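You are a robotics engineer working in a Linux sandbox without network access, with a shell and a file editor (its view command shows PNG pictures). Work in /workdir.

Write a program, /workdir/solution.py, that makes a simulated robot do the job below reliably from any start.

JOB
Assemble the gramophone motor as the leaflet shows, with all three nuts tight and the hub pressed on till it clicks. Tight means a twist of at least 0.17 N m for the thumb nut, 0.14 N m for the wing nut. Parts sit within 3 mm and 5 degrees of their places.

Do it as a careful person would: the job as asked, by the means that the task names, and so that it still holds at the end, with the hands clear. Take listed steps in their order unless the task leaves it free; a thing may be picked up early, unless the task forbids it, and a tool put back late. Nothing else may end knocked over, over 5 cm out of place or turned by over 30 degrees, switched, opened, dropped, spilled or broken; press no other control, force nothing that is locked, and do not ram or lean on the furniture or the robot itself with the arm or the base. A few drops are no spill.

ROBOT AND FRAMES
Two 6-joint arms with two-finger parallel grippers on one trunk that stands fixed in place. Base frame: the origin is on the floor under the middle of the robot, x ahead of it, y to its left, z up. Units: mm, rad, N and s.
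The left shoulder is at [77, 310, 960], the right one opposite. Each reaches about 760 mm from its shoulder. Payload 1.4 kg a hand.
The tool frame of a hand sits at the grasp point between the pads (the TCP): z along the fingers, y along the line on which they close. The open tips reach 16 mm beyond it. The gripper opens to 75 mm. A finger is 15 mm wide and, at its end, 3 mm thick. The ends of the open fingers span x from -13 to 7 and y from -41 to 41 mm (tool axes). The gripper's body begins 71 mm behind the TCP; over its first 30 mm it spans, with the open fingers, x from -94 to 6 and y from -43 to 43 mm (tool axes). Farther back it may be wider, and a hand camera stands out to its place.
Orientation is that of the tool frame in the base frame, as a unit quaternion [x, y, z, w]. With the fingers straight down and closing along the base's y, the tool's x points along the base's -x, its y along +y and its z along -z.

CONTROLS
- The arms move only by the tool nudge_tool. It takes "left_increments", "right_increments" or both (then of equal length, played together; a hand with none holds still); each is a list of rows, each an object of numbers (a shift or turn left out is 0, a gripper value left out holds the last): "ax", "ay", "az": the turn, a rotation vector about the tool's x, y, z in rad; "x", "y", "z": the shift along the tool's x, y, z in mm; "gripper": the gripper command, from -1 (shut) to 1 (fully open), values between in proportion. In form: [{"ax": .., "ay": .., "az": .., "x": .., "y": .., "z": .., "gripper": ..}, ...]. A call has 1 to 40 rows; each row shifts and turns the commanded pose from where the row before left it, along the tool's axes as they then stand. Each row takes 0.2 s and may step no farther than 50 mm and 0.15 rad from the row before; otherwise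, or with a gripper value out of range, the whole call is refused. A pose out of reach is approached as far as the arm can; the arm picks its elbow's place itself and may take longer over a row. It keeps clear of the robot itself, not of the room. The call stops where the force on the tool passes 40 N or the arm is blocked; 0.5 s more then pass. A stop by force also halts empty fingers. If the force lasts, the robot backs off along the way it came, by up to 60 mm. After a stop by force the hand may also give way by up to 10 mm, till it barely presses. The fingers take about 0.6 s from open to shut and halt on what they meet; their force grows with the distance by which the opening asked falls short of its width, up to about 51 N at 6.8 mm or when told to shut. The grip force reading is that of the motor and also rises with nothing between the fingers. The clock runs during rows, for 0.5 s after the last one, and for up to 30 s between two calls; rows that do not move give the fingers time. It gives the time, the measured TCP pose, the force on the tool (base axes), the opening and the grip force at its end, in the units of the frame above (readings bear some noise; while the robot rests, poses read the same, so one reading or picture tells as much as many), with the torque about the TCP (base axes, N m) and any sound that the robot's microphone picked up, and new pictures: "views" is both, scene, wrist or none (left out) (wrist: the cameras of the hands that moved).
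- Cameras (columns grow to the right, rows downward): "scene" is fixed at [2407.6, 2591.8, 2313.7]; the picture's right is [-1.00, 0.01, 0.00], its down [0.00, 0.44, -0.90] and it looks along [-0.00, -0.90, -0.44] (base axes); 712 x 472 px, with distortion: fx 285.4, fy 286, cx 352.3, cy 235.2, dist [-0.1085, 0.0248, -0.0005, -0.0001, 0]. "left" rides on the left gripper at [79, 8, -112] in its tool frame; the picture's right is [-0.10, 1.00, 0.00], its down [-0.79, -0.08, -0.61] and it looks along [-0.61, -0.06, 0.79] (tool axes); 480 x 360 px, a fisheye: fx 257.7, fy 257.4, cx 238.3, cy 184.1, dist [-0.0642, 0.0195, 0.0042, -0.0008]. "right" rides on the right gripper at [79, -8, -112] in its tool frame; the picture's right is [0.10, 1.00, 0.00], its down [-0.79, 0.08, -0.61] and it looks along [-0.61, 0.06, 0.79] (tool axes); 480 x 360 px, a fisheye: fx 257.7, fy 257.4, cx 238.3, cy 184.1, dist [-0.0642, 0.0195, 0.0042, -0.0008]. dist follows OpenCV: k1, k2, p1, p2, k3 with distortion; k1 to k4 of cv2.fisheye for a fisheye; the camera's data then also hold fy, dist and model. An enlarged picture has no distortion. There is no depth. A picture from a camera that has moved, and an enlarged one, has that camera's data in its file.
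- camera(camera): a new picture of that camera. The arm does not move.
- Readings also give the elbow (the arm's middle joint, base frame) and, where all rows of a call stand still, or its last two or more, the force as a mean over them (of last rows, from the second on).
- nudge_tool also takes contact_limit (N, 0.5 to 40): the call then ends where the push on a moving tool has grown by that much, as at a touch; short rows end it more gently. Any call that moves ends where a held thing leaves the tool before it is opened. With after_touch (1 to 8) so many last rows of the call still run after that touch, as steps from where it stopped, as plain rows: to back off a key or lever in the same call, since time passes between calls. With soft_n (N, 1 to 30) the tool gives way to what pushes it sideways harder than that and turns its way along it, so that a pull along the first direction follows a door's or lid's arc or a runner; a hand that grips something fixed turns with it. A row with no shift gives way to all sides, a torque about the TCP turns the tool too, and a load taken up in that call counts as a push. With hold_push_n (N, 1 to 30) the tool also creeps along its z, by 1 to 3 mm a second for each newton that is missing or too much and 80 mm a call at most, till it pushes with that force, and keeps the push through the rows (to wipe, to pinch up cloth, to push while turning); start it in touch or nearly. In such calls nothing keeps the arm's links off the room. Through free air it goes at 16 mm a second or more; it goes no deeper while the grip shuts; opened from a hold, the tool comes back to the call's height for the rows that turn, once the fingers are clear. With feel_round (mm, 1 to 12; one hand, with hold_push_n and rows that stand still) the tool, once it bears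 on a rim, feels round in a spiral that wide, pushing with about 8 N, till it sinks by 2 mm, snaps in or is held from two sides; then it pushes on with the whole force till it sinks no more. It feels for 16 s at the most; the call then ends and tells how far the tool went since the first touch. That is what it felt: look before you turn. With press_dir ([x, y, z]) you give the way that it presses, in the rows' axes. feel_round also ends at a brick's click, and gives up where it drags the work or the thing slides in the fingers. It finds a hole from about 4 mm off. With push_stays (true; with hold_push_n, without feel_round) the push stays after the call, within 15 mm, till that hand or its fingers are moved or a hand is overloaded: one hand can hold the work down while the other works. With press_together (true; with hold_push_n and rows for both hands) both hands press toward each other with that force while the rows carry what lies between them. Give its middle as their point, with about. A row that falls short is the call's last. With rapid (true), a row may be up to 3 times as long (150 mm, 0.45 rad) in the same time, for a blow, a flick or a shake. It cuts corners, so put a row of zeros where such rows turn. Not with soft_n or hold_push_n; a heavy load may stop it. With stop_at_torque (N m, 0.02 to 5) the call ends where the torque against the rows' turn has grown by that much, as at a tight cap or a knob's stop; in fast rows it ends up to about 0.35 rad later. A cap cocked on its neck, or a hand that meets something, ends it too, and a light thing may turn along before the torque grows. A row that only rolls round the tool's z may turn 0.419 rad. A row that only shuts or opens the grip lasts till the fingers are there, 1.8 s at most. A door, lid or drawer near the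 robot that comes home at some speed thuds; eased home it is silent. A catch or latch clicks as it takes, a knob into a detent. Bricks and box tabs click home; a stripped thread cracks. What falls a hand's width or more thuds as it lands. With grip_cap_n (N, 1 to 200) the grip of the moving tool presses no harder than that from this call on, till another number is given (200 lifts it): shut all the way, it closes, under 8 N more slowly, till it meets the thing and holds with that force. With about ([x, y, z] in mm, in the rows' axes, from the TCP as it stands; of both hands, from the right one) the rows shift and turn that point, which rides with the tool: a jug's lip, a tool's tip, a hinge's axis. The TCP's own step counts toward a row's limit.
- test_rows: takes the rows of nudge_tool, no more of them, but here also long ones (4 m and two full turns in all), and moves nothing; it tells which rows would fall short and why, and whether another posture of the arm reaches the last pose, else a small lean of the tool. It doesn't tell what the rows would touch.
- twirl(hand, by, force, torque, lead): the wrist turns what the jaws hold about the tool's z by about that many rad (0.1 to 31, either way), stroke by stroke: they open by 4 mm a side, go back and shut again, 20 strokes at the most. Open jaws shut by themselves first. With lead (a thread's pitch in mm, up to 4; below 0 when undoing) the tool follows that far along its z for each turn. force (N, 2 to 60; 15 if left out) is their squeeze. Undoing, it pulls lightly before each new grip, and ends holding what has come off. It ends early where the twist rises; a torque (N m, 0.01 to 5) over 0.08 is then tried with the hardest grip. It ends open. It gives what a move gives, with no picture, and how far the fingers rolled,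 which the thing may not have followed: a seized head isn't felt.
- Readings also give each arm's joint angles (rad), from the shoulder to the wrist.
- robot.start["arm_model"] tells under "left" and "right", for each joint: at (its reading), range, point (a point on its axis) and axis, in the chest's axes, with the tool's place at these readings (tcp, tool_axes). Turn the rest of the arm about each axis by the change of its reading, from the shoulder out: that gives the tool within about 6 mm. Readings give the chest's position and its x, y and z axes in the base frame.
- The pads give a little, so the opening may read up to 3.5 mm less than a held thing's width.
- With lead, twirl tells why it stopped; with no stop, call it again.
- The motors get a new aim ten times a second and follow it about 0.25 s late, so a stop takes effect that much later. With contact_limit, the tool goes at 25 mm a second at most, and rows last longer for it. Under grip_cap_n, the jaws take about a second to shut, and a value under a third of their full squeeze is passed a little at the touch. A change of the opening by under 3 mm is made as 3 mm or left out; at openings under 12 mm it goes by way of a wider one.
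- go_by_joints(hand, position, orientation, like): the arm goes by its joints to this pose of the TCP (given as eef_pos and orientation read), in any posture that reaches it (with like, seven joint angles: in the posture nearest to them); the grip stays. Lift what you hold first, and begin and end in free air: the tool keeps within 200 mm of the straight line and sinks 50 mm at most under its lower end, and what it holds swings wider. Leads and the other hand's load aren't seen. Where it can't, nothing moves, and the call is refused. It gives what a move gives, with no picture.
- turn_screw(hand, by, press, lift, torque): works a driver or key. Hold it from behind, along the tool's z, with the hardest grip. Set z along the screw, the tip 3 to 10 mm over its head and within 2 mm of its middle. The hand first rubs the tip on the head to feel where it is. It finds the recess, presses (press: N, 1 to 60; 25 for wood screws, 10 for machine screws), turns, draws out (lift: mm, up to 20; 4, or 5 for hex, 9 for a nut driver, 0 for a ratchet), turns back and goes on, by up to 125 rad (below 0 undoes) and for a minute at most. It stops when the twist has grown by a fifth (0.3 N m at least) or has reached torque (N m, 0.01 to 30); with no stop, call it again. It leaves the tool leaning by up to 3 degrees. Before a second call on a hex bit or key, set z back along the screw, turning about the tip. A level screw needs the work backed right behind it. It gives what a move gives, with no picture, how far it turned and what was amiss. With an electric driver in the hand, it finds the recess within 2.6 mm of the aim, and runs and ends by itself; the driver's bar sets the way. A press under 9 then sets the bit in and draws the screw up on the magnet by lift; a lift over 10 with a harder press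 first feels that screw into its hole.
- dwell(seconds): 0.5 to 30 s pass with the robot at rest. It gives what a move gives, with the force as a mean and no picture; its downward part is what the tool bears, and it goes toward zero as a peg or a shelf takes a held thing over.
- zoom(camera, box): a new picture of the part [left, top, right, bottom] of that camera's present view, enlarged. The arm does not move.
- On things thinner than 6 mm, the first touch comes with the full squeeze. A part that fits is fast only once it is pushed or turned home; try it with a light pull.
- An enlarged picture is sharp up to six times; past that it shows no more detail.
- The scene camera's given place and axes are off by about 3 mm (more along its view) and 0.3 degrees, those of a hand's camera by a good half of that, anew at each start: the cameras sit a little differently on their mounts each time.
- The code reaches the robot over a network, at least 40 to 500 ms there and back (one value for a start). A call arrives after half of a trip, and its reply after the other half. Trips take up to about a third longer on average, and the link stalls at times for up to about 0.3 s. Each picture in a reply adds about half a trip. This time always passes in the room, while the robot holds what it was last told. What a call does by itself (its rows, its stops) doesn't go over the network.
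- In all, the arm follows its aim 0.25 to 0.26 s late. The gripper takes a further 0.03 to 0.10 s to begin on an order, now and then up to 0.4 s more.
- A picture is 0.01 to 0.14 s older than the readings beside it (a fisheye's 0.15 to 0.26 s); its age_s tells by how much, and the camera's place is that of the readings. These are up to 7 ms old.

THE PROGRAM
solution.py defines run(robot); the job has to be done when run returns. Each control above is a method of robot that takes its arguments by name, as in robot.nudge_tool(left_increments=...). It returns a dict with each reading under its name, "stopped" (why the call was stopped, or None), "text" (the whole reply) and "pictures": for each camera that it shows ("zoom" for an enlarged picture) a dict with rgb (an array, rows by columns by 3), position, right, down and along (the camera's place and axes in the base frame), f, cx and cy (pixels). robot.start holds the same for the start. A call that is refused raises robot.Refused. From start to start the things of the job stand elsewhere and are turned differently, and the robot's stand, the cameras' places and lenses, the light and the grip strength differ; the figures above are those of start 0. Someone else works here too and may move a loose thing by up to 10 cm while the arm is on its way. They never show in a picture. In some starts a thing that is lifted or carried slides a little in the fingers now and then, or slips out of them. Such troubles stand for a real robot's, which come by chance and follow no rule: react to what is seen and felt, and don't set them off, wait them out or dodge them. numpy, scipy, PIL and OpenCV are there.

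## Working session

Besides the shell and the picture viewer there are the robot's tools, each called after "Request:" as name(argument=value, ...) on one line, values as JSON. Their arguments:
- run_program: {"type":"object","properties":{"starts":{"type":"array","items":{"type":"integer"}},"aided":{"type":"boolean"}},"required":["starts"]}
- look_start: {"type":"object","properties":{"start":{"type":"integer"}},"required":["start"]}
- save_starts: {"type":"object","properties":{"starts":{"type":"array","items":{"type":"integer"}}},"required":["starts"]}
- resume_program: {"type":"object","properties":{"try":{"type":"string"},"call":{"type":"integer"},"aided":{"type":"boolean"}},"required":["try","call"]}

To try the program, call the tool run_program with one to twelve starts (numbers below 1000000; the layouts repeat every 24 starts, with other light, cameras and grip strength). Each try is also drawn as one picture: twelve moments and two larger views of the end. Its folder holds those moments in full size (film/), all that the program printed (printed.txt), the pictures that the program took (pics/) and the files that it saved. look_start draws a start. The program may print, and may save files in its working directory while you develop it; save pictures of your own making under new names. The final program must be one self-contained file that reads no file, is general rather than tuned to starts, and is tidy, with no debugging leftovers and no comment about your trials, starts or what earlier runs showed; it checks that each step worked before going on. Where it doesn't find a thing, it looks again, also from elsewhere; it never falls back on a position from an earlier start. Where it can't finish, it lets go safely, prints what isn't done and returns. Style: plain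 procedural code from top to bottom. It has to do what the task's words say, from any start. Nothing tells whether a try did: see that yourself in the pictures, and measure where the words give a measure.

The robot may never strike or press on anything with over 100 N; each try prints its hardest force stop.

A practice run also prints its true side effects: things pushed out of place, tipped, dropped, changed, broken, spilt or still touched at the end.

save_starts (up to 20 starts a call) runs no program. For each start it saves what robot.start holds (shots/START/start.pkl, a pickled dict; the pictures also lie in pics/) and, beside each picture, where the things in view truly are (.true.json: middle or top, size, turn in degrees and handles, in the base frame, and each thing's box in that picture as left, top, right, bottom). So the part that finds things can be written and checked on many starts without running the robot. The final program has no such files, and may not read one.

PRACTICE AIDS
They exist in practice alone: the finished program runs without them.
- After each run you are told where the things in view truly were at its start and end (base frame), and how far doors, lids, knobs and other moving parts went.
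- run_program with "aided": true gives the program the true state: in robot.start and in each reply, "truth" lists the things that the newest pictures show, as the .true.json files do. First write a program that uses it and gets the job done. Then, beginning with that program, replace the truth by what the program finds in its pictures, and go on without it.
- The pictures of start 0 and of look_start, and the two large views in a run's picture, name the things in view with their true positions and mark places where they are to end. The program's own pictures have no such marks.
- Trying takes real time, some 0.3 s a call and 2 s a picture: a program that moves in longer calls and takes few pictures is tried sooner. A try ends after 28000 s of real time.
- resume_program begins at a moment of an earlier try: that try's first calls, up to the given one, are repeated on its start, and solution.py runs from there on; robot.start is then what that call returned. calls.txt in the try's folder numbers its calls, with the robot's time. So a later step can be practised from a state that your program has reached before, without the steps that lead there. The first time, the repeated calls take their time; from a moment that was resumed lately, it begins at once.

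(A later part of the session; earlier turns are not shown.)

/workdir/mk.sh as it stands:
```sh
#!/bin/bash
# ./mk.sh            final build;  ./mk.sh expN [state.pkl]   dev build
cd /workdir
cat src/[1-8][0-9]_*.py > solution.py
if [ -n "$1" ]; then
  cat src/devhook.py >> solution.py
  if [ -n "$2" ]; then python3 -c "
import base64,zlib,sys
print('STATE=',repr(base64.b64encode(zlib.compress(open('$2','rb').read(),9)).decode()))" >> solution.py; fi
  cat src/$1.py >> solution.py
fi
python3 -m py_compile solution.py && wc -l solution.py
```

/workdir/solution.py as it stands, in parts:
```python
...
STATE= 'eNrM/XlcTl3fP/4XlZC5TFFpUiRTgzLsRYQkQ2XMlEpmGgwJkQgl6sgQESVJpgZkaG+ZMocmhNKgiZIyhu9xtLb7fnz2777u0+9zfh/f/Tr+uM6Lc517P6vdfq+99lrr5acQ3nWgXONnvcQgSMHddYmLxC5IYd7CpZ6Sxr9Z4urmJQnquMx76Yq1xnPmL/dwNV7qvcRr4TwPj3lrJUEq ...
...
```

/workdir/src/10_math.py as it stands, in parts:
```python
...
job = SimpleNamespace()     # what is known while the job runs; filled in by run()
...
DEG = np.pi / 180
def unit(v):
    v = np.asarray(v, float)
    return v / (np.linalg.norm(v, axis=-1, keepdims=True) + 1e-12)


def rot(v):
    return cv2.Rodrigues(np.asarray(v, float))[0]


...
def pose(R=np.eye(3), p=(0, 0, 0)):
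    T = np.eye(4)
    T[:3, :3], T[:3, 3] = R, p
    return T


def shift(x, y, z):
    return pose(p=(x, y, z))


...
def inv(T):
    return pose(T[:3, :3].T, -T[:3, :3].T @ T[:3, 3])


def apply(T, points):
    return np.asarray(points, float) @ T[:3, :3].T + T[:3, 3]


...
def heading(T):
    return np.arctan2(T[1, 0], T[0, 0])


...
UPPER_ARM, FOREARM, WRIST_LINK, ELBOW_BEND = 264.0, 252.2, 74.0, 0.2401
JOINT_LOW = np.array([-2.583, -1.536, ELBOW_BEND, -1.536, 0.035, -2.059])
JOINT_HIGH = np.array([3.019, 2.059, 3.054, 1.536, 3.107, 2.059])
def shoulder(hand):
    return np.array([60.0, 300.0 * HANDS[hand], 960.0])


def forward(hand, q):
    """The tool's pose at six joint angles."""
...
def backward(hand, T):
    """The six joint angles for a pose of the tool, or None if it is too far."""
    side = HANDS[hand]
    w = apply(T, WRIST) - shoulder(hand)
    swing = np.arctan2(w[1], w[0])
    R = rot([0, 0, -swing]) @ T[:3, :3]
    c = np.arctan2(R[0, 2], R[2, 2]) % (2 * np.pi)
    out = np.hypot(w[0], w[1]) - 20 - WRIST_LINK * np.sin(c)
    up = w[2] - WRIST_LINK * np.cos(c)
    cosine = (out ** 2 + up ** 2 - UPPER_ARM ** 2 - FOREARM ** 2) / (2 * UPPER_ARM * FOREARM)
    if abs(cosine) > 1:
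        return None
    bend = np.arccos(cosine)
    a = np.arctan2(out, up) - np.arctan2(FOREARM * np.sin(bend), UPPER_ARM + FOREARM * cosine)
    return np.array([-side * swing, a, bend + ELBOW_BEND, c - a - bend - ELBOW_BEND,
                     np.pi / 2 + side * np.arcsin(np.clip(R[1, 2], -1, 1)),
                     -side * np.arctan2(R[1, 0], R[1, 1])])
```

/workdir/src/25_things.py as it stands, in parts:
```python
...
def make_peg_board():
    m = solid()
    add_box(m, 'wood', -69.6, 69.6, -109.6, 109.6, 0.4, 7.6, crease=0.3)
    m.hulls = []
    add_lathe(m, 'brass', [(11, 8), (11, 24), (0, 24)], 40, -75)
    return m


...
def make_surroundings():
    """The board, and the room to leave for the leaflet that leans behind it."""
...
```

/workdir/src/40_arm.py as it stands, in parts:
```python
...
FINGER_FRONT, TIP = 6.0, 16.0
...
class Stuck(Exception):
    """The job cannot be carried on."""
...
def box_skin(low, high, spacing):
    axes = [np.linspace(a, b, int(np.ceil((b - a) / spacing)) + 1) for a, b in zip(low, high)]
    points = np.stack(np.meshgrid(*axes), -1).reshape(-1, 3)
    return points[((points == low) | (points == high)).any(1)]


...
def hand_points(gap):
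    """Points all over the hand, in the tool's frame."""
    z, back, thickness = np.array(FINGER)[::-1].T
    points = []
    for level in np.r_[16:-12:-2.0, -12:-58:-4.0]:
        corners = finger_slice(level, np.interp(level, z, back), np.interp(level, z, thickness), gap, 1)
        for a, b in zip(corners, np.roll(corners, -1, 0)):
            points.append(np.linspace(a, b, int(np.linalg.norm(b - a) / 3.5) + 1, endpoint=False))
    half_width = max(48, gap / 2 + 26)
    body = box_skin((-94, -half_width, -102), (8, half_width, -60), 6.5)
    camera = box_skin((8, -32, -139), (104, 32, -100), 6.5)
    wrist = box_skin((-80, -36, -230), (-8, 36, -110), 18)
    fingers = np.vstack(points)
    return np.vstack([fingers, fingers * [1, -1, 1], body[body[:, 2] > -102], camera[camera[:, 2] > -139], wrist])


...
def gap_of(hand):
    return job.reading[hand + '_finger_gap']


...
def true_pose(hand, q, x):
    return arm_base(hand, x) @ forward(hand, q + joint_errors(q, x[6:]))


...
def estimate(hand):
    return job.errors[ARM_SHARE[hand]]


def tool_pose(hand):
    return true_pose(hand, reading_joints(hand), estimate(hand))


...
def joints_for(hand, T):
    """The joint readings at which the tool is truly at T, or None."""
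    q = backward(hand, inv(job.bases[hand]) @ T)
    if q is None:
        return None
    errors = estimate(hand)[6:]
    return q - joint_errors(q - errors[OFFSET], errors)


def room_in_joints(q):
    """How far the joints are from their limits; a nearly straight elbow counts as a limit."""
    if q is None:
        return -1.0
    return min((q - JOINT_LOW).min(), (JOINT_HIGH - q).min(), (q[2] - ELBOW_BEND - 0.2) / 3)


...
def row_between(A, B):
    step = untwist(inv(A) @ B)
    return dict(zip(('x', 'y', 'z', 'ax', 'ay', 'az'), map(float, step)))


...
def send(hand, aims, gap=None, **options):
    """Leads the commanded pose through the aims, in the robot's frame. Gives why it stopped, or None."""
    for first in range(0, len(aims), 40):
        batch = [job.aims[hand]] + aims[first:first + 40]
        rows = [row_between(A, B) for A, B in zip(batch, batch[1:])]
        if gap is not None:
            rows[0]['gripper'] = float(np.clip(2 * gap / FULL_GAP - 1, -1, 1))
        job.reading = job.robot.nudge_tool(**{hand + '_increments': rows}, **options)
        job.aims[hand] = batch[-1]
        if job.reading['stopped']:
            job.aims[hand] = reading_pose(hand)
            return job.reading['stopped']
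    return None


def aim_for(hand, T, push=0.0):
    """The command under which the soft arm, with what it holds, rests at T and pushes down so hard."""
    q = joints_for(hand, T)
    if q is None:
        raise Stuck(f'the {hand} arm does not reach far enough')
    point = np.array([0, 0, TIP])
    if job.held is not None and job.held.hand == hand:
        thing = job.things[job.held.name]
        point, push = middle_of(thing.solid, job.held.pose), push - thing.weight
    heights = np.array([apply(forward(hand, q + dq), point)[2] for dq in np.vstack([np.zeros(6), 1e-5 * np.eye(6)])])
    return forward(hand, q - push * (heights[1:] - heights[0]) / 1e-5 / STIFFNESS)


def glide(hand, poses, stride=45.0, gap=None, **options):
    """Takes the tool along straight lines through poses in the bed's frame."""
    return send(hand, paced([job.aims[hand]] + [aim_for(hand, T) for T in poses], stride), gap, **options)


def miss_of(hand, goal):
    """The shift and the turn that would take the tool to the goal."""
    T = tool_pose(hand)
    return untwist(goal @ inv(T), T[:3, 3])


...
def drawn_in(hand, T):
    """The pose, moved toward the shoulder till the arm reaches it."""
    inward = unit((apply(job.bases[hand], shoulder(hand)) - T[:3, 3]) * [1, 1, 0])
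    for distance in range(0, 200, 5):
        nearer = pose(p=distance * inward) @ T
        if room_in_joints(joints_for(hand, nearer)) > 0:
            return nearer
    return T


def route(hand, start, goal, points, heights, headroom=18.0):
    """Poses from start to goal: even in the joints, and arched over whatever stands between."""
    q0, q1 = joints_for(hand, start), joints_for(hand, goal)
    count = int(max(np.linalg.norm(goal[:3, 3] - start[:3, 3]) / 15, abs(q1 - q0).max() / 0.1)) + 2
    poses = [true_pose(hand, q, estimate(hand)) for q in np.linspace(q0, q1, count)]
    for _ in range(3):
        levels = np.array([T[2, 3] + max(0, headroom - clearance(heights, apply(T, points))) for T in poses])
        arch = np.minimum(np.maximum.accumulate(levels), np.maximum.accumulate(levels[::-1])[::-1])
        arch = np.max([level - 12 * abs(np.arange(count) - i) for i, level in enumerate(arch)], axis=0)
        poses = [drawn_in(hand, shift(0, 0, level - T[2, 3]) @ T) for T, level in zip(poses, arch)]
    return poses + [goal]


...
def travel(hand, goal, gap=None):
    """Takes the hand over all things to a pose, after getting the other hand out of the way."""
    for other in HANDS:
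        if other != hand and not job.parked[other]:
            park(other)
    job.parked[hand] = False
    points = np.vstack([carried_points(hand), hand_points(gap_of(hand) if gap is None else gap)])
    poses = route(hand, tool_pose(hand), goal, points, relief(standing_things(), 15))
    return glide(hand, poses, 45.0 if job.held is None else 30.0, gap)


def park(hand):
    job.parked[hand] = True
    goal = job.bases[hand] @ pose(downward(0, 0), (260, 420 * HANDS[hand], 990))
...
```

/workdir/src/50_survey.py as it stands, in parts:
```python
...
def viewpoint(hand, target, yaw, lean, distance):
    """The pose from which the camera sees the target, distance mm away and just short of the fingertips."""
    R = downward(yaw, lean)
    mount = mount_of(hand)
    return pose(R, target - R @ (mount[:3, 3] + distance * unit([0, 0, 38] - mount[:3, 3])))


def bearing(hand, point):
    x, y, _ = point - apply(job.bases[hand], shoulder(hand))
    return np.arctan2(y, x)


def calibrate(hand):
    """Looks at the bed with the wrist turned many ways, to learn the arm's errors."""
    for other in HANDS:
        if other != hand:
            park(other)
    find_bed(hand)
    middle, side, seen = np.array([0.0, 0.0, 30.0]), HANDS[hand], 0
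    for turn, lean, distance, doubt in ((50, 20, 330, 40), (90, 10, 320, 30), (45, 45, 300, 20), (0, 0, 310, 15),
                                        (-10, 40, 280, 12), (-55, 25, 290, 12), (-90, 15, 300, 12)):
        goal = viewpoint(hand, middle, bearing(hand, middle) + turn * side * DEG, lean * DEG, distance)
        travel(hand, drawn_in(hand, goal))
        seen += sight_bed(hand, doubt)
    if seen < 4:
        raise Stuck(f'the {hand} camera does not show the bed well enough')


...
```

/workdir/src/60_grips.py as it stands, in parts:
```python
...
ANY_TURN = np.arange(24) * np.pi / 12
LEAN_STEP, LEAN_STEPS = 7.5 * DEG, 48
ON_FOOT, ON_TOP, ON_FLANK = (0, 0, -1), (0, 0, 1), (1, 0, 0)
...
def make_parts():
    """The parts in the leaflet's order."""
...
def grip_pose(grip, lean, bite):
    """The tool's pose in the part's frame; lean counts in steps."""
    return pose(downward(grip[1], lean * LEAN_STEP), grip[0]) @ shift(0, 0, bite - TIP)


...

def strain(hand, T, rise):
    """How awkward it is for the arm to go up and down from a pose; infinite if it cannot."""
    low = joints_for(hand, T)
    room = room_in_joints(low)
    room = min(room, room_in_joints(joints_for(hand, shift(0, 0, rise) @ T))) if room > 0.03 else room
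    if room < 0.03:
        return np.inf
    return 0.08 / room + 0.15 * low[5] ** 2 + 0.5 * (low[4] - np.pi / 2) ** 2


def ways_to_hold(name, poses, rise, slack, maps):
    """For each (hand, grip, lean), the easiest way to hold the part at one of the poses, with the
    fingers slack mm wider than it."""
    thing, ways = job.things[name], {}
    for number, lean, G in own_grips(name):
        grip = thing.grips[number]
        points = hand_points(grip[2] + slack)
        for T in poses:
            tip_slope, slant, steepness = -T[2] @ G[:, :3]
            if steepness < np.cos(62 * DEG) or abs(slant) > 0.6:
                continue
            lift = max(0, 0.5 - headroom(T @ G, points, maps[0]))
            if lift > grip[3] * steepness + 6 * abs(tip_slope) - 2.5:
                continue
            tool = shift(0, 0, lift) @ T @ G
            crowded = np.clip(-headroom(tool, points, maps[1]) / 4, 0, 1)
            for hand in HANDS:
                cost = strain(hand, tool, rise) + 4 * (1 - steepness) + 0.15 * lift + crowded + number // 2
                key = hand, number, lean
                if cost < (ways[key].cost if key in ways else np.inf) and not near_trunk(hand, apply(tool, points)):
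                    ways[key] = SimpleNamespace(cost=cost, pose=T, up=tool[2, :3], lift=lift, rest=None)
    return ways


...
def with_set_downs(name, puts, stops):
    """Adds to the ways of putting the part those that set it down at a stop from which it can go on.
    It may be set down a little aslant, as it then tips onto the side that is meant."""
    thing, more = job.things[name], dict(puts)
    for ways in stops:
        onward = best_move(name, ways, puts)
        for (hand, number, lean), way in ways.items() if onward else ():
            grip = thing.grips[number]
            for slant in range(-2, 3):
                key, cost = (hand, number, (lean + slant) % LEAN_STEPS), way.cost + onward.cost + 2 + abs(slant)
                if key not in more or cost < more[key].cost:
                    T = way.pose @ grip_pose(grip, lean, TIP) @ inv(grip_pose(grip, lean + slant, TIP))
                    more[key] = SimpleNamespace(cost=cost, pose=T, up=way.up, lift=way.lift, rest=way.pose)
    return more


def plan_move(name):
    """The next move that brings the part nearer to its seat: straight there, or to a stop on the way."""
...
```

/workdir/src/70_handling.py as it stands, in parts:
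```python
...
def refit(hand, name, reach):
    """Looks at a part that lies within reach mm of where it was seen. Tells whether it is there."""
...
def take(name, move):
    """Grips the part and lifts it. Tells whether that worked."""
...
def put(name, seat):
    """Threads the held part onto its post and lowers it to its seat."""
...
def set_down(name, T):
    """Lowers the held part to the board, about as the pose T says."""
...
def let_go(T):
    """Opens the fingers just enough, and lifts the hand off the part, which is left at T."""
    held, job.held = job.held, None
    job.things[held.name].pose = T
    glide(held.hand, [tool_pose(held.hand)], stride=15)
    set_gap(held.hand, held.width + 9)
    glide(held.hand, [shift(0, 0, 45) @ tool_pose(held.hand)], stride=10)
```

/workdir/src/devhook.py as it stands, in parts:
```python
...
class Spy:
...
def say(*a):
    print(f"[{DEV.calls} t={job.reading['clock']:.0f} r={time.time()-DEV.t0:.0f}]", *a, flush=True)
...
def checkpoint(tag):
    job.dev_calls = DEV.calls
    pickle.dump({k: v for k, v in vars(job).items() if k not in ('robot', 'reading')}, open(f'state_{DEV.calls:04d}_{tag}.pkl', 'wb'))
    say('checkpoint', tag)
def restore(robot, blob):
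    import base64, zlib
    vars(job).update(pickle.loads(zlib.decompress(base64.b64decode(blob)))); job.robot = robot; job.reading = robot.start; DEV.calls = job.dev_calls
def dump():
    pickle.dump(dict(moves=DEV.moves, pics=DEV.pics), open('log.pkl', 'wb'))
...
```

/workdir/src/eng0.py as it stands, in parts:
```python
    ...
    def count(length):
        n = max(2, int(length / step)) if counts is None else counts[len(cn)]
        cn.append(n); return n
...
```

```bash
cd /workdir && cat src/devhook.py src/exp9.py tmp/dev.py tmp/plan2.py tmp/lay.py; python3 tmp/lay.py
```

```text
# ======== DEV HOOK ========
import pickle, time, os, sys
np.set_printoptions(precision=2, suppress=True, linewidth=200)
DEV = SimpleNamespace(calls=0, moves=[], n=0, t0=time.time(), last=None, pics=[])
class Spy:
    def __init__(s, r): s.r = r; s.start = r.start; s.Refused = r.Refused
    def __getattr__(s, name):
        def f(**k):
            DEV.calls += 1; rep = getattr(s.r, name)(**k); DEV.last = rep
            if name not in ('zoom', 'camera', 'test_rows'):
                DEV.moves.append(dict(call=DEV.calls, name=name, args=k, rep={a: b for a, b in rep.items() if a not in ('pictures', 'truth')}))
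                if rep.get('stopped'): say('STOPPED', rep['stopped'])
            return rep
        return f
def say(*a):
    print(f"[{DEV.calls} t={job.reading['clock']:.0f} r={time.time()-DEV.t0:.0f}]", *a, flush=True)
def overlay(view, items, text='', k=2, blockers=()):
    im = cv2.resize((255 * (view.rgb[:, :, ::-1] / 255.) ** 0.75).astype(np.uint8), None, fx=k, fy=k, interpolation=cv2.INTER_CUBIC)
    for i, (m, T) in enumerate(items):
        e = outline(view, m, T, [o for j, o in enumerate(items) if j != i] + list(blockers), spacing=4)
        if not len(e): continue
        for p, w in zip(in_picture(view, e, T)[0], matches(view, e, T, 1.3)[2]):
            cv2.circle(im, tuple(np.round(((p + 0.5) * k - 0.5) * 8).astype(int)), 9, (0, 255, 0) if w > 0.3 else (255, 0, 255), -1, cv2.LINE_AA, 3)
    im = np.ascontiguousarray(im[::-1, ::-1]); DEV.n += 1
    cv2.putText(im, f'{DEV.n} c{DEV.calls} {text}', (5, 32), 0, 1.1, (0, 0, 255), 2)
    cv2.imwrite(f'ov_{DEV.n:03d}.jpg', im, [cv2.IMWRITE_JPEG_QUALITY, 80]); return DEV.n
def mm_deg(x): return np.asarray(x) * [1, 1, 1, 1 / DEG, 1 / DEG, 1 / DEG]
_note_sight = note_sight
def note_sight(view, f, rounds=1):
    n = overlay(view, [(assembly(), f.pose)], 'bed')
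    _note_sight(view, f, rounds)
    h, q, cam, piv, w = job.sights[-1]
    say(f'ov{n} sight {h} score {f.score:.2f} off', mm_deg(untwist(f.pose, f.pivot)), 'resid', mm_deg(untwist(true_camera(h, q, estimate(h)) @ inv(cam), piv)))
_hand_view = hand_view
def hand_view(hand, rgb, f, centre):
    v = _hand_view(hand, rgb, f, centre)
    DEV.pics.append(dict(call=DEV.calls, hand=hand, rgb=rgb, f=f, centre=centre, camera=v.camera, tool=v.tool, joints=v.joints, gap=gap_of(hand)))
    return v
def checkpoint(tag):
    job.dev_calls = DEV.calls
    pickle.dump({k: v for k, v in vars(job).items() if k not in ('robot', 'reading')}, open(f'state_{DEV.calls:04d}_{tag}.pkl', 'wb'))
    say('checkpoint', tag)
def restore(robot, blob):
    import base64, zlib
    vars(job).update(pickle.loads(zlib.decompress(base64.b64decode(blob)))); job.robot = robot; job.reading = robot.start; DEV.calls = job.dev_calls
def dump():
    pickle.dump(dict(moves=DEV.moves, pics=DEV.pics), open('log.pkl', 'wb'))
def F(h): return np.array(job.reading[h+'_ft_force'])
def wrapfn(name, after):
    g = globals()
    if name not in g: return
    f = g[name]
    def w(*a, **k):
        r = f(*a, **k); after(r, *a, **k); return r
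    g[name] = w
def _after_steer(r, h, goal, drop=0.0, **k):
    say(f'  steer drop {drop:.1f} miss', mm_deg(miss_of(h, goal)).round(1), f'z {tool_pose(h)[2,3]:.1f} lag', (job.aims[h][:3,3]-reading_pose(h)[:3,3]).round(1), 'F', F(h), 'gap', gap_of(h))
wrapfn('steer', _after_steer)
_fit = fit
def fit(views, m, T, *a, **k):
    r = _fit(views, m, T, *a, **k); DEV.fit = (views[0], m, k.get('prior') if k.get('prior') is not None else T, r, k.get('blockers', ())); return r
_tfit = thorough_fit
def thorough_fit(views, m, T, *a, **k):
    r = _tfit(views, m, T, *a, **k); DEV.fit = (views[0], m, k.get('prior') if k.get('prior') is not None else T, r, k.get('blockers', ())); return r
def lag_weight(h):
    q = reading_joints(h); th = job.things[job.held.name]; p = middle_of(th.solid, job.held.pose)
    z = np.array([apply(forward(h, q + dq), p)[2] for dq in np.vstack([np.zeros(6), 1e-5 * np.eye(6)])]); g = (z[1:] - z[0]) / 1e-5 / STIFFNESS
    lag = backward(h, job.aims[h]) - q; w = 1 / np.array([3, 8, 8, 8, 4, 4]) ** 2
    return (g * w) @ lag / ((g * w) @ g)
def _after_travel(r, h, goal, *a, **k):
    say('  travel miss', mm_deg(miss_of(h, goal)).round(1), 'F', F(h), 'gap', gap_of(h), f'weight {lag_weight(h):.1f}' if job.held else '')
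wrapfn('travel', _after_travel)
def _after_take(r, name, mv):
    if job.held: say('  took', r, 'gap', gap_of(mv.hand), 'F', F(mv.hand), f'weight {lag_weight(mv.hand):.1f}')
wrapfn('take', _after_take)
def _show(tag):
    def after(res, *a, **k):
        v, m, T, r, bl = DEV.fit
        n = overlay(v, [(m, r.pose)], tag + ' ' + ' '.join(x for x in a if isinstance(x, str)), blockers=bl)
        DEV.pics[-1].update(tag=tag, args=[x for x in a if isinstance(x, str)], fit=r.pose, held=job.held and (job.held.name, job.held.pose), ov=n)
        say(f'ov{n}', tag, *[x for x in a if isinstance(x, str)], f'score {r.score:.2f}/{r.total:.0f} moved', mm_deg(untwist(r.pose @ inv(T), r.pivot)).round(1))
    return after
for _n in ('refit', 'refit_held', 'bed_offset'): wrapfn(_n, _show(_n))
PEGS={'left pillar':(-40,60),'right pillar':(-40,0),'second wheel':(40,75),'governor':(40,-5),'spindle':(40,-75),'brake':(-35,-65)}
def run(robot):
    restore(Spy(robot), STATE)
    try:
        job.things.update(make_parts()); job.things['surroundings'].solid=make_surroundings(); P=shift(65,-260,0); O=np.array([465,-35,752])
        job.things['peg board']=SimpleNamespace(solid=make_peg_board(),pose=P,fixed=False)
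        for n,p in PEGS.items(): job.things[n].pose=P@shift(*p,8)
        for n,p in {'barrel':(664,239,740),'bridge':(475,233,762),'left thumb nut':(367,208,752),'right thumb nut':(344,-198,752),'ratchet':(558,176,752),'hub':(615,6,752),'pawl':(361,141,752)}.items(): job.things[n].pose=pose(p=p-O)
        park('right')
        glide('left',[pose(downward(0,45*DEG),(-20,200,230))])
        glide('right',[pose(downward(90*DEG,48*DEG),(-130,0,250))])
        v=look('right',apply(tool_pose('left'),(20,0,-90)),300)
        im=cv2.resize(v.rgb[:,:,::-1],None,fx=2,fy=2,interpolation=cv2.INTER_CUBIC); im=(255*(im/255.)**0.5).astype(np.uint8)
        for x in range(-100,121,20):
            for z in range(-200,21,20):
                u=project(v,apply(tool_pose('left'),(x,0,z)))*2+0.5; cv2.circle(im,tuple(u.round().astype(int)),4 if x%100==0 and z%100==0 else 2,(0,0,255) if x and z else (0,255,0),-1)
        cv2.imwrite('side.jpg',im[::-1,::-1])
        h='left'; park('right')
        for lean,yaw,xy in ((45,0,(120,370)),(52,0,(120,370)),(60,0,(120,370)),(-30,0,(-110,360)),(-40,0,(-110,360))):
            T=pose(downward(yaw*DEG,lean*DEG),(*xy,0)); zc=-apply(T,hand_points(30))[:,2].min()
            if joints_for(h,shift(0,0,zc)@T) is None: say('no',lean); continue
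            travel(h,shift(0,0,zc+15)@T,gap=30)
            for i in range(7):
                z0=tool_pose(h)[2,3]; steer(h,level_with(h,T),drop=9)
                if z0-tool_pose(h)[2,3]<2.5 and i>0: break
            t=tool_pose(h); say('lean',lean,'model z',round(zc,1),'tips would touch at',round(t[2,3]-apply(t,hand_points(30)[:8])[:,2].min(),1),'stopped at',t[2,3].round(1),'true lean',np.degrees(np.arctan2(-t[2,0],-t[2,2])).round(1),'T',job.reading['left_wrist_torque'])
            glide(h,[shift(0,0,zc+40)@T])
        for n in list(make_parts())[:8]:
          th=job.things[n]
          for k in range(3):
            mv=plan_move(n)
            if mv is None: say('NO MOVE',n); return
            say('=====',n,mv.hand,'cost %.2f'%mv.cost,'staging' if mv.rest is not None else '','yaw',round(heading(mv.start)/DEG),round(heading(mv.goal)/DEG))
            if not take(n,mv): say('take failed',gap_of(mv.hand)); return
            if mv.rest is not None: set_down(n,mv.goal); let_go(mv.rest); continue
            if not put(n,mv.goal): say('put failed'); return
            let_go(mv.goal); refit(mv.hand,n,3); th.pose=mv.goal; th.fixed=True; checkpoint(n.replace(' ','_')); break
    finally:
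        dump()
import sys,pickle,time,json,glob
for _f in sorted(glob.glob('/workdir/src/[1-8][0-9]_*.py')): exec(compile(open(_f).read(),_f,'exec'))
np.set_printoptions(precision=2,suppress=True,linewidth=200)
def cam_pose(p):
    u,_,vt=np.linalg.svd(np.array([p['right'],p['down'],p['along']],float).T); return pose(u@vt,p['position'])
def rpose(r,h): return pose(Rotation.from_quat(r[h+'_orientation']).as_matrix(),r[h+'_eef_pos'])
def pview(p,cam=None): return make_view(p['rgb'],p['f'],(p['cx'],p['cy']),cam_pose(p) if cam is None else cam)
def sheet(ims,cols,out,w=None):
    w=w or ims[0].shape[1]
    ims=[cv2.resize(np.ascontiguousarray(i),(w,w*i.shape[0]//i.shape[1]),interpolation=cv2.INTER_AREA) for i in ims]
    H=max(i.shape[0] for i in ims); ims=[np.vstack([i,np.zeros((H-i.shape[0],w,3),np.uint8)]) for i in ims]
    while len(ims)%cols: ims.append(np.zeros_like(ims[0]))
    cv2.imwrite(out,np.vstack([np.hstack(ims[i:i+cols]) for i in range(0,len(ims),cols)]))
def draw(view,items,k=2,text='',gamma=0.75,blockers=()):
    im=cv2.resize((255*(view.rgb[:,:,::-1]/255.)**gamma).astype(np.uint8),None,fx=k,fy=k,interpolation=cv2.INTER_CUBIC)
    for i,(m,T) in enumerate(items):
        e=outline(view,m,T,[o for j,o in enumerate(items) if j!=i]+list(blockers),spacing=4)
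        if not len(e): continue
        uv=in_picture(view,e,T)[0]; w=matches(view,e,T,1.3)[2]
        for p,ww in zip(uv,w): cv2.circle(im,tuple(np.round(((p+0.5)*k-0.5)*8).astype(int)),8,(0,255,0) if ww>0.3 else (255,0,255),-1,cv2.LINE_AA,3)
    im=np.ascontiguousarray(im[::-1,::-1]); cv2.putText(im,text,(5,30),0,1,(0,0,255),2); return im
def bundle(build,g,free,views,Ts,widths=(5,4,3,2,1.5,1.3,1.3),gs=1.0,spread=(3,3,3,.03,.03,.03),group=None,blockers=None,pivots=None):
    """geometry fit; Ts are poses per group"""
    global steps_along
    g=dict(g); g0=dict(g); group=group or list(range(len(views))); T0=list(Ts); Ts=list(Ts); nf=len(free); orig=steps_along
    for width in widths:
        rec=[]
        def record(L): rec.append(orig(L)); return rec[-1]
        steps_along=record; m=build(g); ms=[]
        for k in free:
            it=iter(rec); steps_along=lambda L: next(it); ms.append(build({**g,k:g[k]+0.01}))
        steps_along=orig
        m.edges[:,TOOTH]=np.arange(len(m.edges))
        H=np.zeros((nf+6*len(Ts),)*2); b=np.zeros(len(H)); sc=[]
        for i,v in enumerate(views):
            T=Ts[group[i]]; e=outline(v,m,T,blockers[i] if blockers else ())
            if len(e)<5: continue
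            idx=e[:,TOOTH].astype(int); slope,r,w=matches(v,e,T,width); sc.append(w.mean()); w=w*e[:,CREASE]/(width+.5)**2
            J=np.zeros((len(e),len(H))); radial=unit(e[:,POINT]-m.edges[idx,POINT])
            for j,mm in enumerate(ms):
                d=mm.edges[idx,POINT]-m.edges[idx,POINT]+radial*(abs(mm.edges[idx,LIMB])-abs(m.edges[idx,LIMB]))[:,None]
                J[:,j]=((d@T[:3,:3].T)*slope).sum(1)/0.01
            piv=T0[group[i]][:3,3] if pivots is None else pivots[group[i]]
            J[:,nf+6*group[i]:nf+6*group[i]+6]=np.c_[slope,np.cross(apply(T,e[:,POINT])-piv,slope)]
            H+=J.T@(J*w[:,None]); b+=J.T@(w*r)
        W=np.r_[np.full(nf,1/gs**2),np.tile(1/np.square(spread),len(Ts))]
        P=[T0[i][:3,3] if pivots is None else pivots[i] for i in range(len(Ts))]
        b-=W*np.concatenate([[g[k]-g0[k] for k in free]]+[untwist(T@inv(t0),p) for T,t0,p in zip(Ts,T0,P)])
        H+=np.diag(W); x=np.linalg.solve(H,b)
        for j,k in enumerate(free): g[k]+=x[j]
        Ts=[twist(x[nf+6*i:nf+6*i+6],P[i])@T for i,T in enumerate(Ts)]
    sd=np.sqrt(np.diag(np.linalg.inv(H)))
    print(' '.join(f'{k}={g[k]:.2f}({sd[j]:.2f})' for j,k in enumerate(free)),'score',np.round(np.mean(sc),2))
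    return g,Ts
def undist(p,f=600,c=(240,240),n=480):
    u,v=np.meshgrid(np.arange(n),np.arange(n)); P=np.stack([(u-c[0])/f,(v-c[1])/f,np.ones_like(u)],-1).reshape(1,-1,3)
    K=np.array([[p['f'],0,p['cx']],[0,p['fy'],p['cy']],[0,0,1]])
    uv=cv2.fisheye.projectPoints(P,np.zeros(3),np.zeros(3),K,np.array(p['dist'][:4],float))[0].reshape(n,n,2).astype(np.float32)
    return dict(p,rgb=cv2.remap(p['rgb'],uv,None,cv2.INTER_CUBIC),f=f,cx=c[0],cy=c[1])
exec(open('/workdir/tmp/dev.py').read())
S=pickle.load(open('/workdir/runs/009_start1/state_0038_cal.pkl','rb'))
PEGS={'left pillar':(-40,60),'right pillar':(-40,0),'second wheel':(40,75),'governor':(40,-5),'spindle':(40,-75),'brake':(-35,-65)}
NAMES={'spring barrel':'barrel','pawl':'pawl','ratchet wheel':'ratchet','wing nut':'wing nut','turntable hub':'hub','motor bridge':'bridge'}
def setup(s):
    vars(job).update(pickle.loads(pickle.dumps(S)))
    T=json.load(open(f'/workdir/shots/{s}/pics/000_left.true.json'))['things']
    Y0=[t for t in T if t['name']=='motor bridge'][0]['centre'][1]-268; O=np.array([465,Y0,752])
    job.first_guess=shift(0,-35-Y0,0)@job.first_guess; job.sights=[]; job.bases={h:arm_base(h,estimate(h)) for h in HANDS}
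    job.things.update(make_parts()); job.things['surroundings'].solid=make_surroundings(); P=shift(65,-260,0)
    job.things['peg board']=SimpleNamespace(solid=make_peg_board(),pose=P,fixed=False)
    for n,p in PEGS.items(): job.things[n].pose=P@shift(*p,8)
    nuts=sorted([t for t in T if t['name']=='thumb nut'],key=lambda t:-t['centre'][1])
    for t in T:
        n=NAMES.get(t['name']) or (['left thumb nut','right thumb nut'][nuts.index(t)] if t in nuts else None)
        if not n: continue
        th=job.things[n]; tilt=t['tilt']*DEG; c=np.array(t['centre'])-O
        if n=='wing nut': R=spin((t['yaw']+90)*DEG)@pose(rot([0,tilt,0]))
        elif n=='pawl': R=spin((t['yaw']-90)*DEG)@pose(rot([tilt,0,0]))
        elif n=='bridge': R=np.eye(4)
        else: R=pose(rot([0,tilt*np.sign(c[0]),0]))
        R=pose(p=c-middle_of(th.solid,R))@R
        if n!='bridge': R=shift(0,0,-clearance(relief([(make_surroundings(),np.eye(4))],0),apply(R,np.vstack([corners_of(th.solid),th.solid.edges[::3,POINT]*[.9,.9,1]])))if tilt else 0)@R
        th.pose=R
    return Y0
if __name__=='__main__':
  for s in map(int,sys.argv[1:]):
    Y0=setup(s); out=[]; t=time.time()
    for n in make_parts():
        th=job.things[n]; txt=n.replace('left ','L').replace('right ','R')[:6]
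        for k in range(5):
            mv=plan_move(n)
            if mv is None: txt+=' NONE'; break
            lean=lambda T: round(np.degrees(np.arctan2(-(T@mv.grip)[2,0],-(T@mv.grip)[2,2])))
            txt+=f' {mv.hand[0]}{mv.cost:.1f}({lean(mv.start)},{lean(mv.goal)})' if (mv.cost>2.5 or k) else ''
            if mv.rest is None: break
            th.pose=mv.rest
        if ' ' in txt[6:] or '(' in txt or 'NONE' in txt: out.append(txt)
        th.pose=th.seat; th.fixed=True
    print(s,Y0,f'{time.time()-t:.0f}s',' | '.join(out),flush=True)
import json,glob
for s in range(40):
    t=json.load(open(f'shots/{s}/pics/000_left.true.json'))['things']
    out=[]
    for th in t:
        if th['name'] in('second wheel','governor','pillar','bridge rest','turntable spindle','speed brake'): continue
        out.append(f"{th['name'][:5]}{th['name'][-2:]}{[int(x) for x in th['centre']]}y{int(th['yaw'])}t{th['tilt']}".replace(' ',''))
    if s<26: print(s,' '.join(out))
0 sprinel[570,165,768]y-90t0 motorge[475,233,771]y-90t0 pawlwl[348,209,757]y122t0 ratchel[692,223,744]y-110t0 thumbut[395,201,759]y89t0 thumbut[331,-186,759]y10t0 wingut[340,34,760]y-109t90 turntub[622,67,768]y104t0 pegbrd[530,-295,767]y-90t0
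1 sprinel[664,239,756]y113t0 motorge[475,233,771]y-90t0 pawlwl[361,141,757]y121t0 ratchel[558,176,756]y27t0 thumbut[344,-198,759]y-60t0 thumbut[367,208,759]y-106t0 wingut[314,-77,750]y-179t90 turntub[615,6,768]y-164t0 pegbrd[530,-295,767]y-90t0
2 sprinel[623,223,768]y45t0 motorge[475,183,771]y-90t0 pawlwl[341,-14,757]y74t0 ratchel[593,44,756]y-95t0 thumbut[411,-416,759]y-180t0 thumbut[411,-297,759]y-51t0 wingut[391,87,760]y-32t90 turntub[594,-62,768]y-126t0 motored[465,-85,804]y-90t0 repaird[475,-85,746]y-90t0
3 sprinel[570,165,768]y-90t0 motorge[475,233,771]y-90t0 pawlwl[438,-280,757]y161t0 ratchel[700,216,744]y127t0 thumbut[413,145,759]y-148t0 thumbut[337,160,759]y165t0 wingut[396,262,760]y-128t90 turntub[555,301,768]y-33t0 pegbrd[530,-295,767]y-90t0
4 sprinel[651,140,763]y-109t12 motorge[475,133,771]y-90t0 pawlwl[341,-98,757]y-80t0 ratchel[542,34,756]y171t0 thumbut[422,-470,759]y100t0 thumbut[398,-413,759]y-27t0 wingut[390,159,760]y77t90 turntub[587,-78,768]y28t0 motored[465,-135,804]y-90t0
5 sprinel[570,115,768]y-90t0 motorge[475,183,771]y-90t0 pawlwl[311,-9,745]y88t0 ratchel[537,218,756]y5t0 thumbut[372,134,759]y75t0 thumbut[328,-47,759]y124t0 wingut[352,-225,760]y-26t90 turntub[594,-11,768]y95t0 pegbrd[530,-345,767]y-90t0
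6 sprinel[574,250,768]y-11t0 motorge[475,283,771]y-90t0 pawlwl[311,13,743]y-77t90 ratchel[689,275,744]y91t0 thumbut[367,-255,759]y0t0 thumbut[313,177,750]y157t33 wingut[371,99,760]y-80t90 turntub[581,164,768]y-78t0 motored[465,15,804]y-90t0 repaird[475,15,746]y-90t0
7 sprinel[599,173,768]y8t0 motorge[475,233,771]y-90t0 pawlwl[316,19,745]y81t90 ratchel[699,238,744]y111t0 thumbut[364,135,759]y-159t0 thumbut[409,-283,759]y-120t0 wingut[406,175,760]y-2t90 turntub[590,2,768]y57t0 motored[465,-35,804]y-90t0
8 sprinel[570,165,768]y-90t0 motorge[475,233,771]y-90t0 pawlwl[404,189,757]y-29t0 ratchel[555,300,756]y-121t0 thumbut[430,-353,759]y-115t0 thumbut[296,-253,747]y25t180 wingut[339,1,760]y-144t90 turntub[620,66,768]y-178t0 motored[465,-35,804]y-90t0
9 sprinel[570,165,768]y-90t0 motorge[475,233,771]y-90t0 pawlwl[370,135,757]y3t0 ratchel[745,270,744]y108t0 thumbut[395,-352,759]y158t0 thumbut[314,136,750]y12t32 wingut[354,-177,760]y-125t90 turntub[613,49,768]y-24t0 motored[465,-35,804]y-90t0
10 sprinel[601,170,768]y150t0 motorge[475,233,771]y-90t0 pawlwl[311,-188,745]y-146t0 ratchel[583,294,756]y17t0 thumbut[355,-186,759]y-142t0 thumbut[412,-356,759]y-109t0 wingut[309,-39,749]y-161t90 turntub[604,36,768]y-109t0 motored[465,-35,804]y-90t0
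11 sprinel[668,274,756]y92t0 motorge[475,283,771]y-90t0 pawlwl[368,199,757]y100t0 ratchel[549,207,756]y25t0 thumbut[375,57,759]y-71t0 thumbut[326,10,759]y-167t0 wingut[361,279,760]y102t90 turntub[640,350,756]y-4t0 motored[465,15,804]y-90t0
12 sprinel[651,207,763]y138t12 motorge[475,183,771]y-90t0 pawlwl[333,-203,757]y134t0 ratchel[548,140,756]y-134t0 thumbut[399,-323,759]y-12t0 thumbut[388,-277,759]y-153t0 wingut[315,105,750]y3t89 turntub[621,5,768]y-75t0 pegbrd[530,-345,767]y-90t0
13 sprinel[572,185,768]y44t0 motorge[475,233,771]y-90t0 pawlwl[378,-245,757]y-55t0 ratchel[601,26,756]y115t0 thumbut[412,253,759]y-28t0 thumbut[431,-284,759]y-73t0 wingut[353,182,760]y145t90 turntub[645,306,756]y-58t0 pegbrd[530,-295,767]y-90t0
14 sprinel[570,215,768]y-90t0 motorge[475,283,771]y-90t0 pawlwl[407,170,757]y56t0 ratchel[682,262,744]y86t0 thumbut[350,-122,759]y-19t0 thumbut[414,220,759]y35t0 wingut[345,18,760]y-109t90 turntub[588,30,768]y-84t0 pegbrd[530,-245,767]y-90t0
15 sprinel[668,251,756]y-97t0 motorge[475,233,771]y-90t0 pawlwl[375,-289,757]y180t0 ratchel[552,182,756]y90t0 thumbut[336,-157,759]y122t0 thumbut[427,-237,759]y9t0 wingut[331,-85,760]y65t90 turntub[604,-1,768]y-159t0 motored[465,-35,804]y-90t0
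16 sprinel[596,240,768]y-122t0 motorge[475,333,771]y-90t0 pawlwl[397,393,757]y65t0 ratchel[619,396,756]y178t0 thumbut[334,-94,759]y97t0 thumbut[339,-198,759]y9t0 wingut[532,445,760]y-100t90 turntub[589,134,768]y-173t0 motored[465,65,804]y-90t0
17 sprinel[585,179,768]y77t0 motorge[475,233,771]y-90t0 pawlwl[311,-191,745]y150t0 ratchel[638,296,751]y2t23 thumbut[313,-70,749]y165t28 thumbut[315,-113,751]y21t51 wingut[332,-27,760]y-164t90 turntub[575,65,768]y-90t0 motored[465,-35,804]y-90t0
18 sprinel[570,251,768]y135t0 motorge[475,333,771]y-90t0 pawlwl[341,-26,757]y169t0 ratchel[623,359,756]y-59t0 thumbut[384,243,759]y156t0 thumbut[364,-216,759]y149t0 wingut[352,143,760]y-11t90 turntub[616,149,768]y69t0 motored[465,65,804]y-90t0 repaird[475,65,746]y-90t0
19 sprinel[586,156,768]y-80t0 motorge[475,233,771]y-90t0 pawlwl[413,137,757]y-8t0 ratchel[598,298,756]y-13t0 thumbut[314,-82,750]y16t30 thumbut[334,-274,759]y6t0 wingut[403,188,760]y157t90 turntub[583,7,768]y178t0 motored[465,-35,804]y-90t0
20 sprinel[570,115,768]y-90t0 motorge[475,183,771]y-90t0 pawlwl[416,-367,757]y-180t0 ratchel[717,190,744]y-26t0 thumbut[326,-57,759]y-62t0 thumbut[390,87,759]y-85t0 wingut[318,-295,750]y136t74 turntub[572,-25,768]y-169t0 pegbrd[530,-345,767]y-90t0
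21 sprinel[577,148,768]y17t0 motorge[475,233,771]y-90t0 pawlwl[310,-72,745]y-99t0 ratchel[576,282,756]y28t0 thumbut[412,-250,759]y44t0 thumbut[358,-280,759]y156t0 wingut[291,-177,747]y82t122 turntub[620,32,768]y-77t0 motored[465,-35,804]y-90t0
22 sprinel[582,112,768]y129t0 motorge[475,233,771]y-90t0 pawlwl[314,-244,743]y-71t90 ratchel[637,235,751]y-139t24 thumbut[312,-23,747]y-179t0 thumbut[410,-259,759]y-45t0 wingut[314,87,750]y-151t99 turntub[609,-11,768]y138t0 motored[465,-35,804]y-90t0
23 sprinel[582,178,768]y2t0 motorge[475,233,771]y-90t0 pawlwl[311,0,745]y76t0 ratchel[565,255,756]y-90t0 thumbut[381,-217,759]y80t0 thumbut[376,128,759]y-50t0 wingut[344,-171,760]y175t90 turntub[580,34,768]y-15t0 motored[465,-35,804]y-90t0 repaird[475,-35,746]y-90t0
24 sprinel[570,165,768]y-90t0 motorge[475,233,771]y-90t0 pawlwl[348,209,757]y122t0 ratchel[692,223,744]y-110t0 thumbut[395,201,759]y89t0 thumbut[331,-186,759]y10t0 wingut[340,34,760]y-109t90 turntub[622,67,768]y104t0 pegbrd[530,-295,767]y-90t0
25 sprinel[664,239,756]y113t0 motorge[475,233,771]y-90t0 pawlwl[361,141,757]y121t0 ratchel[558,176,756]y27t0 thumbut[344,-198,759]y-60t0 thumbut[367,208,759]y-106t0 wingut[314,-77,750]y-179t90 turntub[615,6,768]y-164t0 pegbrd[530,-295,767]y-90t0
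```

View /workdir/start0/pics/000_scene.png

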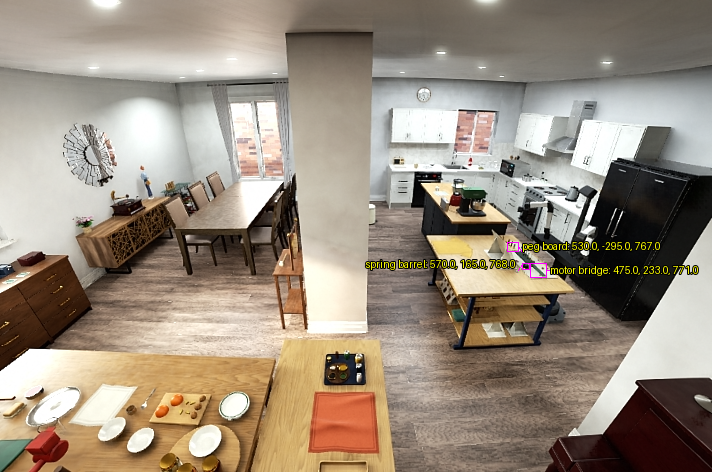

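```bash
cd /workdir && python3 - <<'E'
import re
def sub(f,a,b):
    s=open(f).read(); assert s.count(a)==1,(f,a,s.count(a)); open(f,'w').write(s.replace(a,b))
f='src/10_math.py'
sub(f,'''"""The six joint angles for a pose of the tool, or None if it is too far."""''','''"""The six joint angles for a pose of the tool; the elbow is straight if that is too far."""''')
sub(f,'''    cosine = (out ** 2 + up ** 2 - UPPER_ARM ** 2 - FOREARM ** 2) / (2 * UPPER_ARM * FOREARM)
    if abs(cosine) > 1:
        return None
''','''    cosine = min((out ** 2 + up ** 2 - UPPER_ARM ** 2 - FOREARM ** 2) / (2 * UPPER_ARM * FOREARM), 1.0)
''')
sub(f,'JOINT_LOW = np.array([-2.583, -1.536, ELBOW_BEND,','JOINT_LOW = np.array([-2.583, -1.536, ELBOW_BEND + 0.1,')
s=open(f).read().rstrip()+'''


def within_limits(hand, T):
    return forward(hand, np.clip(backward(hand, T), JOINT_LOW + 0.01, JOINT_HIGH - 0.01))


'''
open(f,'w').write(s)
f='src/40_arm.py'
sub(f,'''    camera = box_skin((8, -32, -139), (104, 32, -100), 6.5)
''','''    camera = apply(pose(rot([0, -0.66, 0]), (87, 0, -122)), box_skin((-14, -22, -14), (14, 22, 14), 6.5))
    strut = box_skin((8, -12, -138), (75, 12, -120), 8)
''')
sub(f,'''body[body[:, 2] > -102], camera[camera[:, 2] > -139], wrist])''','''body[body[:, 2] > -102], camera, strut, wrist])''')
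sub(f,'''    """The joint readings at which the tool is truly at T, or None."""
    q = backward(hand, inv(job.bases[hand]) @ T)
    if q is None:
        return None
    errors = estimate(hand)[6:]
''','''    """The joint readings at which the tool is truly at T."""
    q, errors = backward(hand, inv(job.bases[hand]) @ T), estimate(hand)[6:]
''')
sub(f,'''    if q is None:
        return -1.0
    return min((q - JOINT_LOW).min(), (JOINT_HIGH - q).min(), (q[2] - ELBOW_BEND - 0.2) / 3)''','''    return min((q - JOINT_LOW).min(), (JOINT_HIGH - q).min(), (q[2] - ELBOW_BEND - 0.2) / 3)''')
sub(f,'''    for first in range(0, len(aims), 40):
        batch = [job.aims[hand]] + aims[first:first + 40]
        rows = [row_between(A, B) for A, B in zip(batch, batch[1:])]
''','''    aims = [within_limits(hand, A) for A in aims]
    for first in range(0, len(aims), 40):
        batch = [job.aims[hand]] + aims[first:first + 40]
        rows = [row_between(A, B) for A, B in zip(batch, batch[1:])]
''')
sub(f,'''    q = joints_for(hand, T)
    if q is None:
        raise Stuck(f'the {hand} arm does not reach far enough')
    point = np.array([0, 0, TIP])
''','''    q, point = joints_for(hand, T), np.array([0, 0, TIP])
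''')
sub(f,'''    """The pose, moved toward the shoulder till the arm reaches it."""
    inward = unit((apply(job.bases[hand], shoulder(hand)) - T[:3, 3]) * [1, 1, 0])
    for distance in range(0, 200, 5):
        nearer = pose(p=distance * inward) @ T
        if room_in_joints(joints_for(hand, nearer)) > 0:
            return nearer
    return T
''','''    """The pose, moved toward the shoulder till the arm reaches it, and turned as the wrist allows."""
    inward = unit((apply(job.bases[hand], shoulder(hand)) - T[:3, 3]) * [1, 1, 0])
    for _ in range(50):
        q = joints_for(hand, T)
        if room_in_joints(q) > 0.01:
            break
        if q[2] < ELBOW_BEND + 0.25:
            T = pose(p=5 * inward) @ T
        else:
            T = pose(true_pose(hand, np.clip(q, JOINT_LOW + 0.04, JOINT_HIGH - 0.04), estimate(hand))[:3, :3], T[:3, 3])
    return T
''')
sub(f,'''    return glide(hand, poses, 45.0 if job.held is None else 30.0, gap)
''','''    glide(hand, poses, 45.0 if job.held is None else 30.0, gap)
    if np.linalg.norm(miss_of(hand, poses[-1])[:3]) > 12:
        job.aims[hand] = aim_for(hand, tool_pose(hand))
        glide(hand, poses[-1:], 20.0, gap)
''')
sub(f,'''    return poses + [goal]
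''','''    return poses + [drawn_in(hand, goal)]
''')
sub(f,'''    q0, q1 = joints_for(hand, start), joints_for(hand, goal)
''','''    q0, q1 = joints_for(hand, start), joints_for(hand, drawn_in(hand, goal))
''')
sub('src/50_survey.py','''        goal = viewpoint(hand, middle, bearing(hand, middle) + turn * side * DEG, lean * DEG, distance)
        travel(hand, drawn_in(hand, goal))
''','''        travel(hand, viewpoint(hand, middle, bearing(hand, middle) + turn * side * DEG, lean * DEG, distance))
''')
f='src/60_grips.py'
sub(f,'LEAN_STEP, LEAN_STEPS = 7.5 * DEG, 48','LEAN_STEP, LEAN_STEPS = 5 * DEG, 72')
sub(f,'''            for slant in range(-2, 3):
                key, cost = (hand, number, (lean + slant) % LEAN_STEPS), way.cost + onward.cost + 2 + abs(slant)
                if key not in more or cost < more[key].cost:
                    T = way.pose @ grip_pose(grip, lean, TIP) @ inv(grip_pose(grip, lean + slant, TIP))
''','''            for slant in range(-3, 4):
                key, cost = (hand, number, (lean + slant) % LEAN_STEPS), way.cost + onward.cost + 2 + 0.7 * abs(slant)
                if key not in more or cost < more[key].cost:
                    T = way.pose @ grip_pose(grip, lean, TIP) @ inv(grip_pose(grip, lean + slant, TIP))
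''')
sub(f,'''def strain(hand, T, rise):
    """How awkward it is for the arm to go up and down from a pose; infinite if it cannot."""
    low = joints_for(hand, T)
    room = room_in_joints(low)
    room = min(room, room_in_joints(joints_for(hand, shift(0, 0, rise) @ T))) if room > 0.03 else room
    if room < 0.03:
        return np.inf
''','''def strain(hand, T, rise, weight):
    """How awkward it is for the arm to carry a weight up and down from a pose; infinite if it cannot."""
    low = joints_for(hand, T)
    if room_in_joints(low) < 0.03:
        return np.inf
    high = joints_for(hand, shift(0, 0, rise) @ T)
    room = min(room_in_joints(low), room_in_joints(high), JOINT_HIGH[3] - high[3] - 0.02 * weight)
    if room < 0.03:
        return np.inf
''')
sub(f,'cost = strain(hand, tool, rise) +','cost = strain(hand, tool, rise, thing.weight) +')
E
time python3 tmp/plan2.py 0 1 3 6 7 9 10 > tmp/o1.txt & cd /workdir; time python3 tmp/plan2.py 14 17 20 21 22 4 11 > tmp/o2.txt; wait; cat tmp/o1.txt tmp/o2.txt
```

```text
0 -35.0 15s brake r2.7(30,30) | pawl l4.5(-5,-5) | ratche l6.3(45,45) | wing n l7.0(10,10) l3.6(-30,60) | hub l2.6(35,35)
1 -35.0 14s barrel l5.3(35,35) l1.1(20,20) | brake r2.7(30,30) | pawl l5.1(0,0) r2.4(15,15) | wing n NONE | hub l2.8(40,40)
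3 -35.0 13s brake r2.7(30,30) | pawl r4.7(20,20) | ratche NONE | wing n l6.6(0,0) l3.6(-30,60)
6 15.0 16s brake r2.7(30,30) | Lpilla r3.4(35,35) | pawl NONE | ratche l5.0(45,45) | wing n l8.0(25,25) l3.6(-35,55)
7 -35.0 7s brake r2.7(30,30) | pawl NONE | ratche l4.1(45,45) | wing n l3.8(-35,55) | hub l2.8(40,40)
9 -35.0 10s brake r2.7(30,30) | pawl r2.9(20,20) | ratche NONE | wing n r3.6(-30,60)
10 -35.0 11s brake r2.7(30,30) | pawl NONE | wing n NONE
14 15.0 17s brake r2.7(30,30) | Lpilla r3.4(35,35) | pawl l5.6(5,5) | ratche NONE | wing n l7.3(15,15) l3.6(-35,55)
17 -35.0 11s brake r2.7(30,30) | Rthumb l2.6(-7,40) | pawl r10.3(50,50) l2.7(20,20) | ratche l3.8(27,50) | wing n r5.3(45,-45)
20 -85.0 11s brake r2.7(30,30) | bridge l3.0(35,35) | ratche l5.8(45,45) | wing n r3.0(-39,35) | hub r2.5(35,35)
21 -35.0 12s brake r2.7(30,30) | pawl NONE | wing n r8.1(2,-30) r3.8(-35,55) | hub l3.6(40,40)
22 -35.0 11s brake r2.7(30,30) | pawl r7.2(-35,55) | ratche l4.0(27,50) | wing n NONE | hub r2.9(40,40)
4 -135.0 7s barrel l5.9(38,50) r1.0(10,10) | brake r2.7(30,30) | bridge l3.9(45,45) | ratche l2.6(30,30) | wing n l4.3(50,-40) | hub r2.6(35,35)
11 15.0 7s barrel l7.2(45,45) l0.8(15,15) | brake r2.7(30,30) | Lpilla r3.4(35,35) | pawl l4.3(-5,-5) | wing n l4.1(50,-40)
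real	1m15.101s
user	1m14.405s
sys	0m0.431s

real	1m25.813s
user	1m24.459s
sys	0m0.634s
```

```bash
cd /workdir && cat > src/exp9.py <<'E'
PEGS={'left pillar':(-40,60),'right pillar':(-40,0),'second wheel':(40,75),'governor':(40,-5),'spindle':(40,-75),'brake':(-35,-65)}
def run(robot):
    restore(Spy(robot), STATE)
    try:
        job.things.update(make_parts()); job.things['surroundings'].solid=make_surroundings(); P=shift(65,-260,0); O=np.array([465,-35,752])
        job.things['peg board']=SimpleNamespace(solid=make_peg_board(),pose=P,fixed=False)
        for n,p in PEGS.items(): job.things[n].pose=P@shift(*p,8)
        for n,p in {'barrel':(664,239,740),'bridge':(475,233,762),'left thumb nut':(367,208,752),'right thumb nut':(344,-198,752),'ratchet':(558,176,752),'hub':(615,6,752),'pawl':(361,141,752)}.items(): job.things[n].pose=pose(p=p-O)
        for n in list(make_parts())[:8]:
          th=job.things[n]
          for k in range(3):
            mv=plan_move(n)
            if mv is None: say('NO MOVE',n); return
            say('=====',n,mv.hand,'cost %.2f'%mv.cost,'staging' if mv.rest is not None else '','yaw',round(heading(mv.start)/DEG),round(heading(mv.goal)/DEG))
            if not take(n,mv): say('take failed',gap_of(mv.hand)); return
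            if mv.rest is not None: set_down(n,mv.goal); let_go(mv.rest); continue
            if not put(n,mv.goal): say('put failed'); return
            let_go(mv.goal); refit(mv.hand,n,3); th.pose=mv.goal; th.fixed=True; checkpoint(n.replace(' ','_')); break
    finally:
        dump()
E
./mk.sh exp9 runs/009_start1/state_0038_cal.pkl
```

```text
1526 solution.py
```

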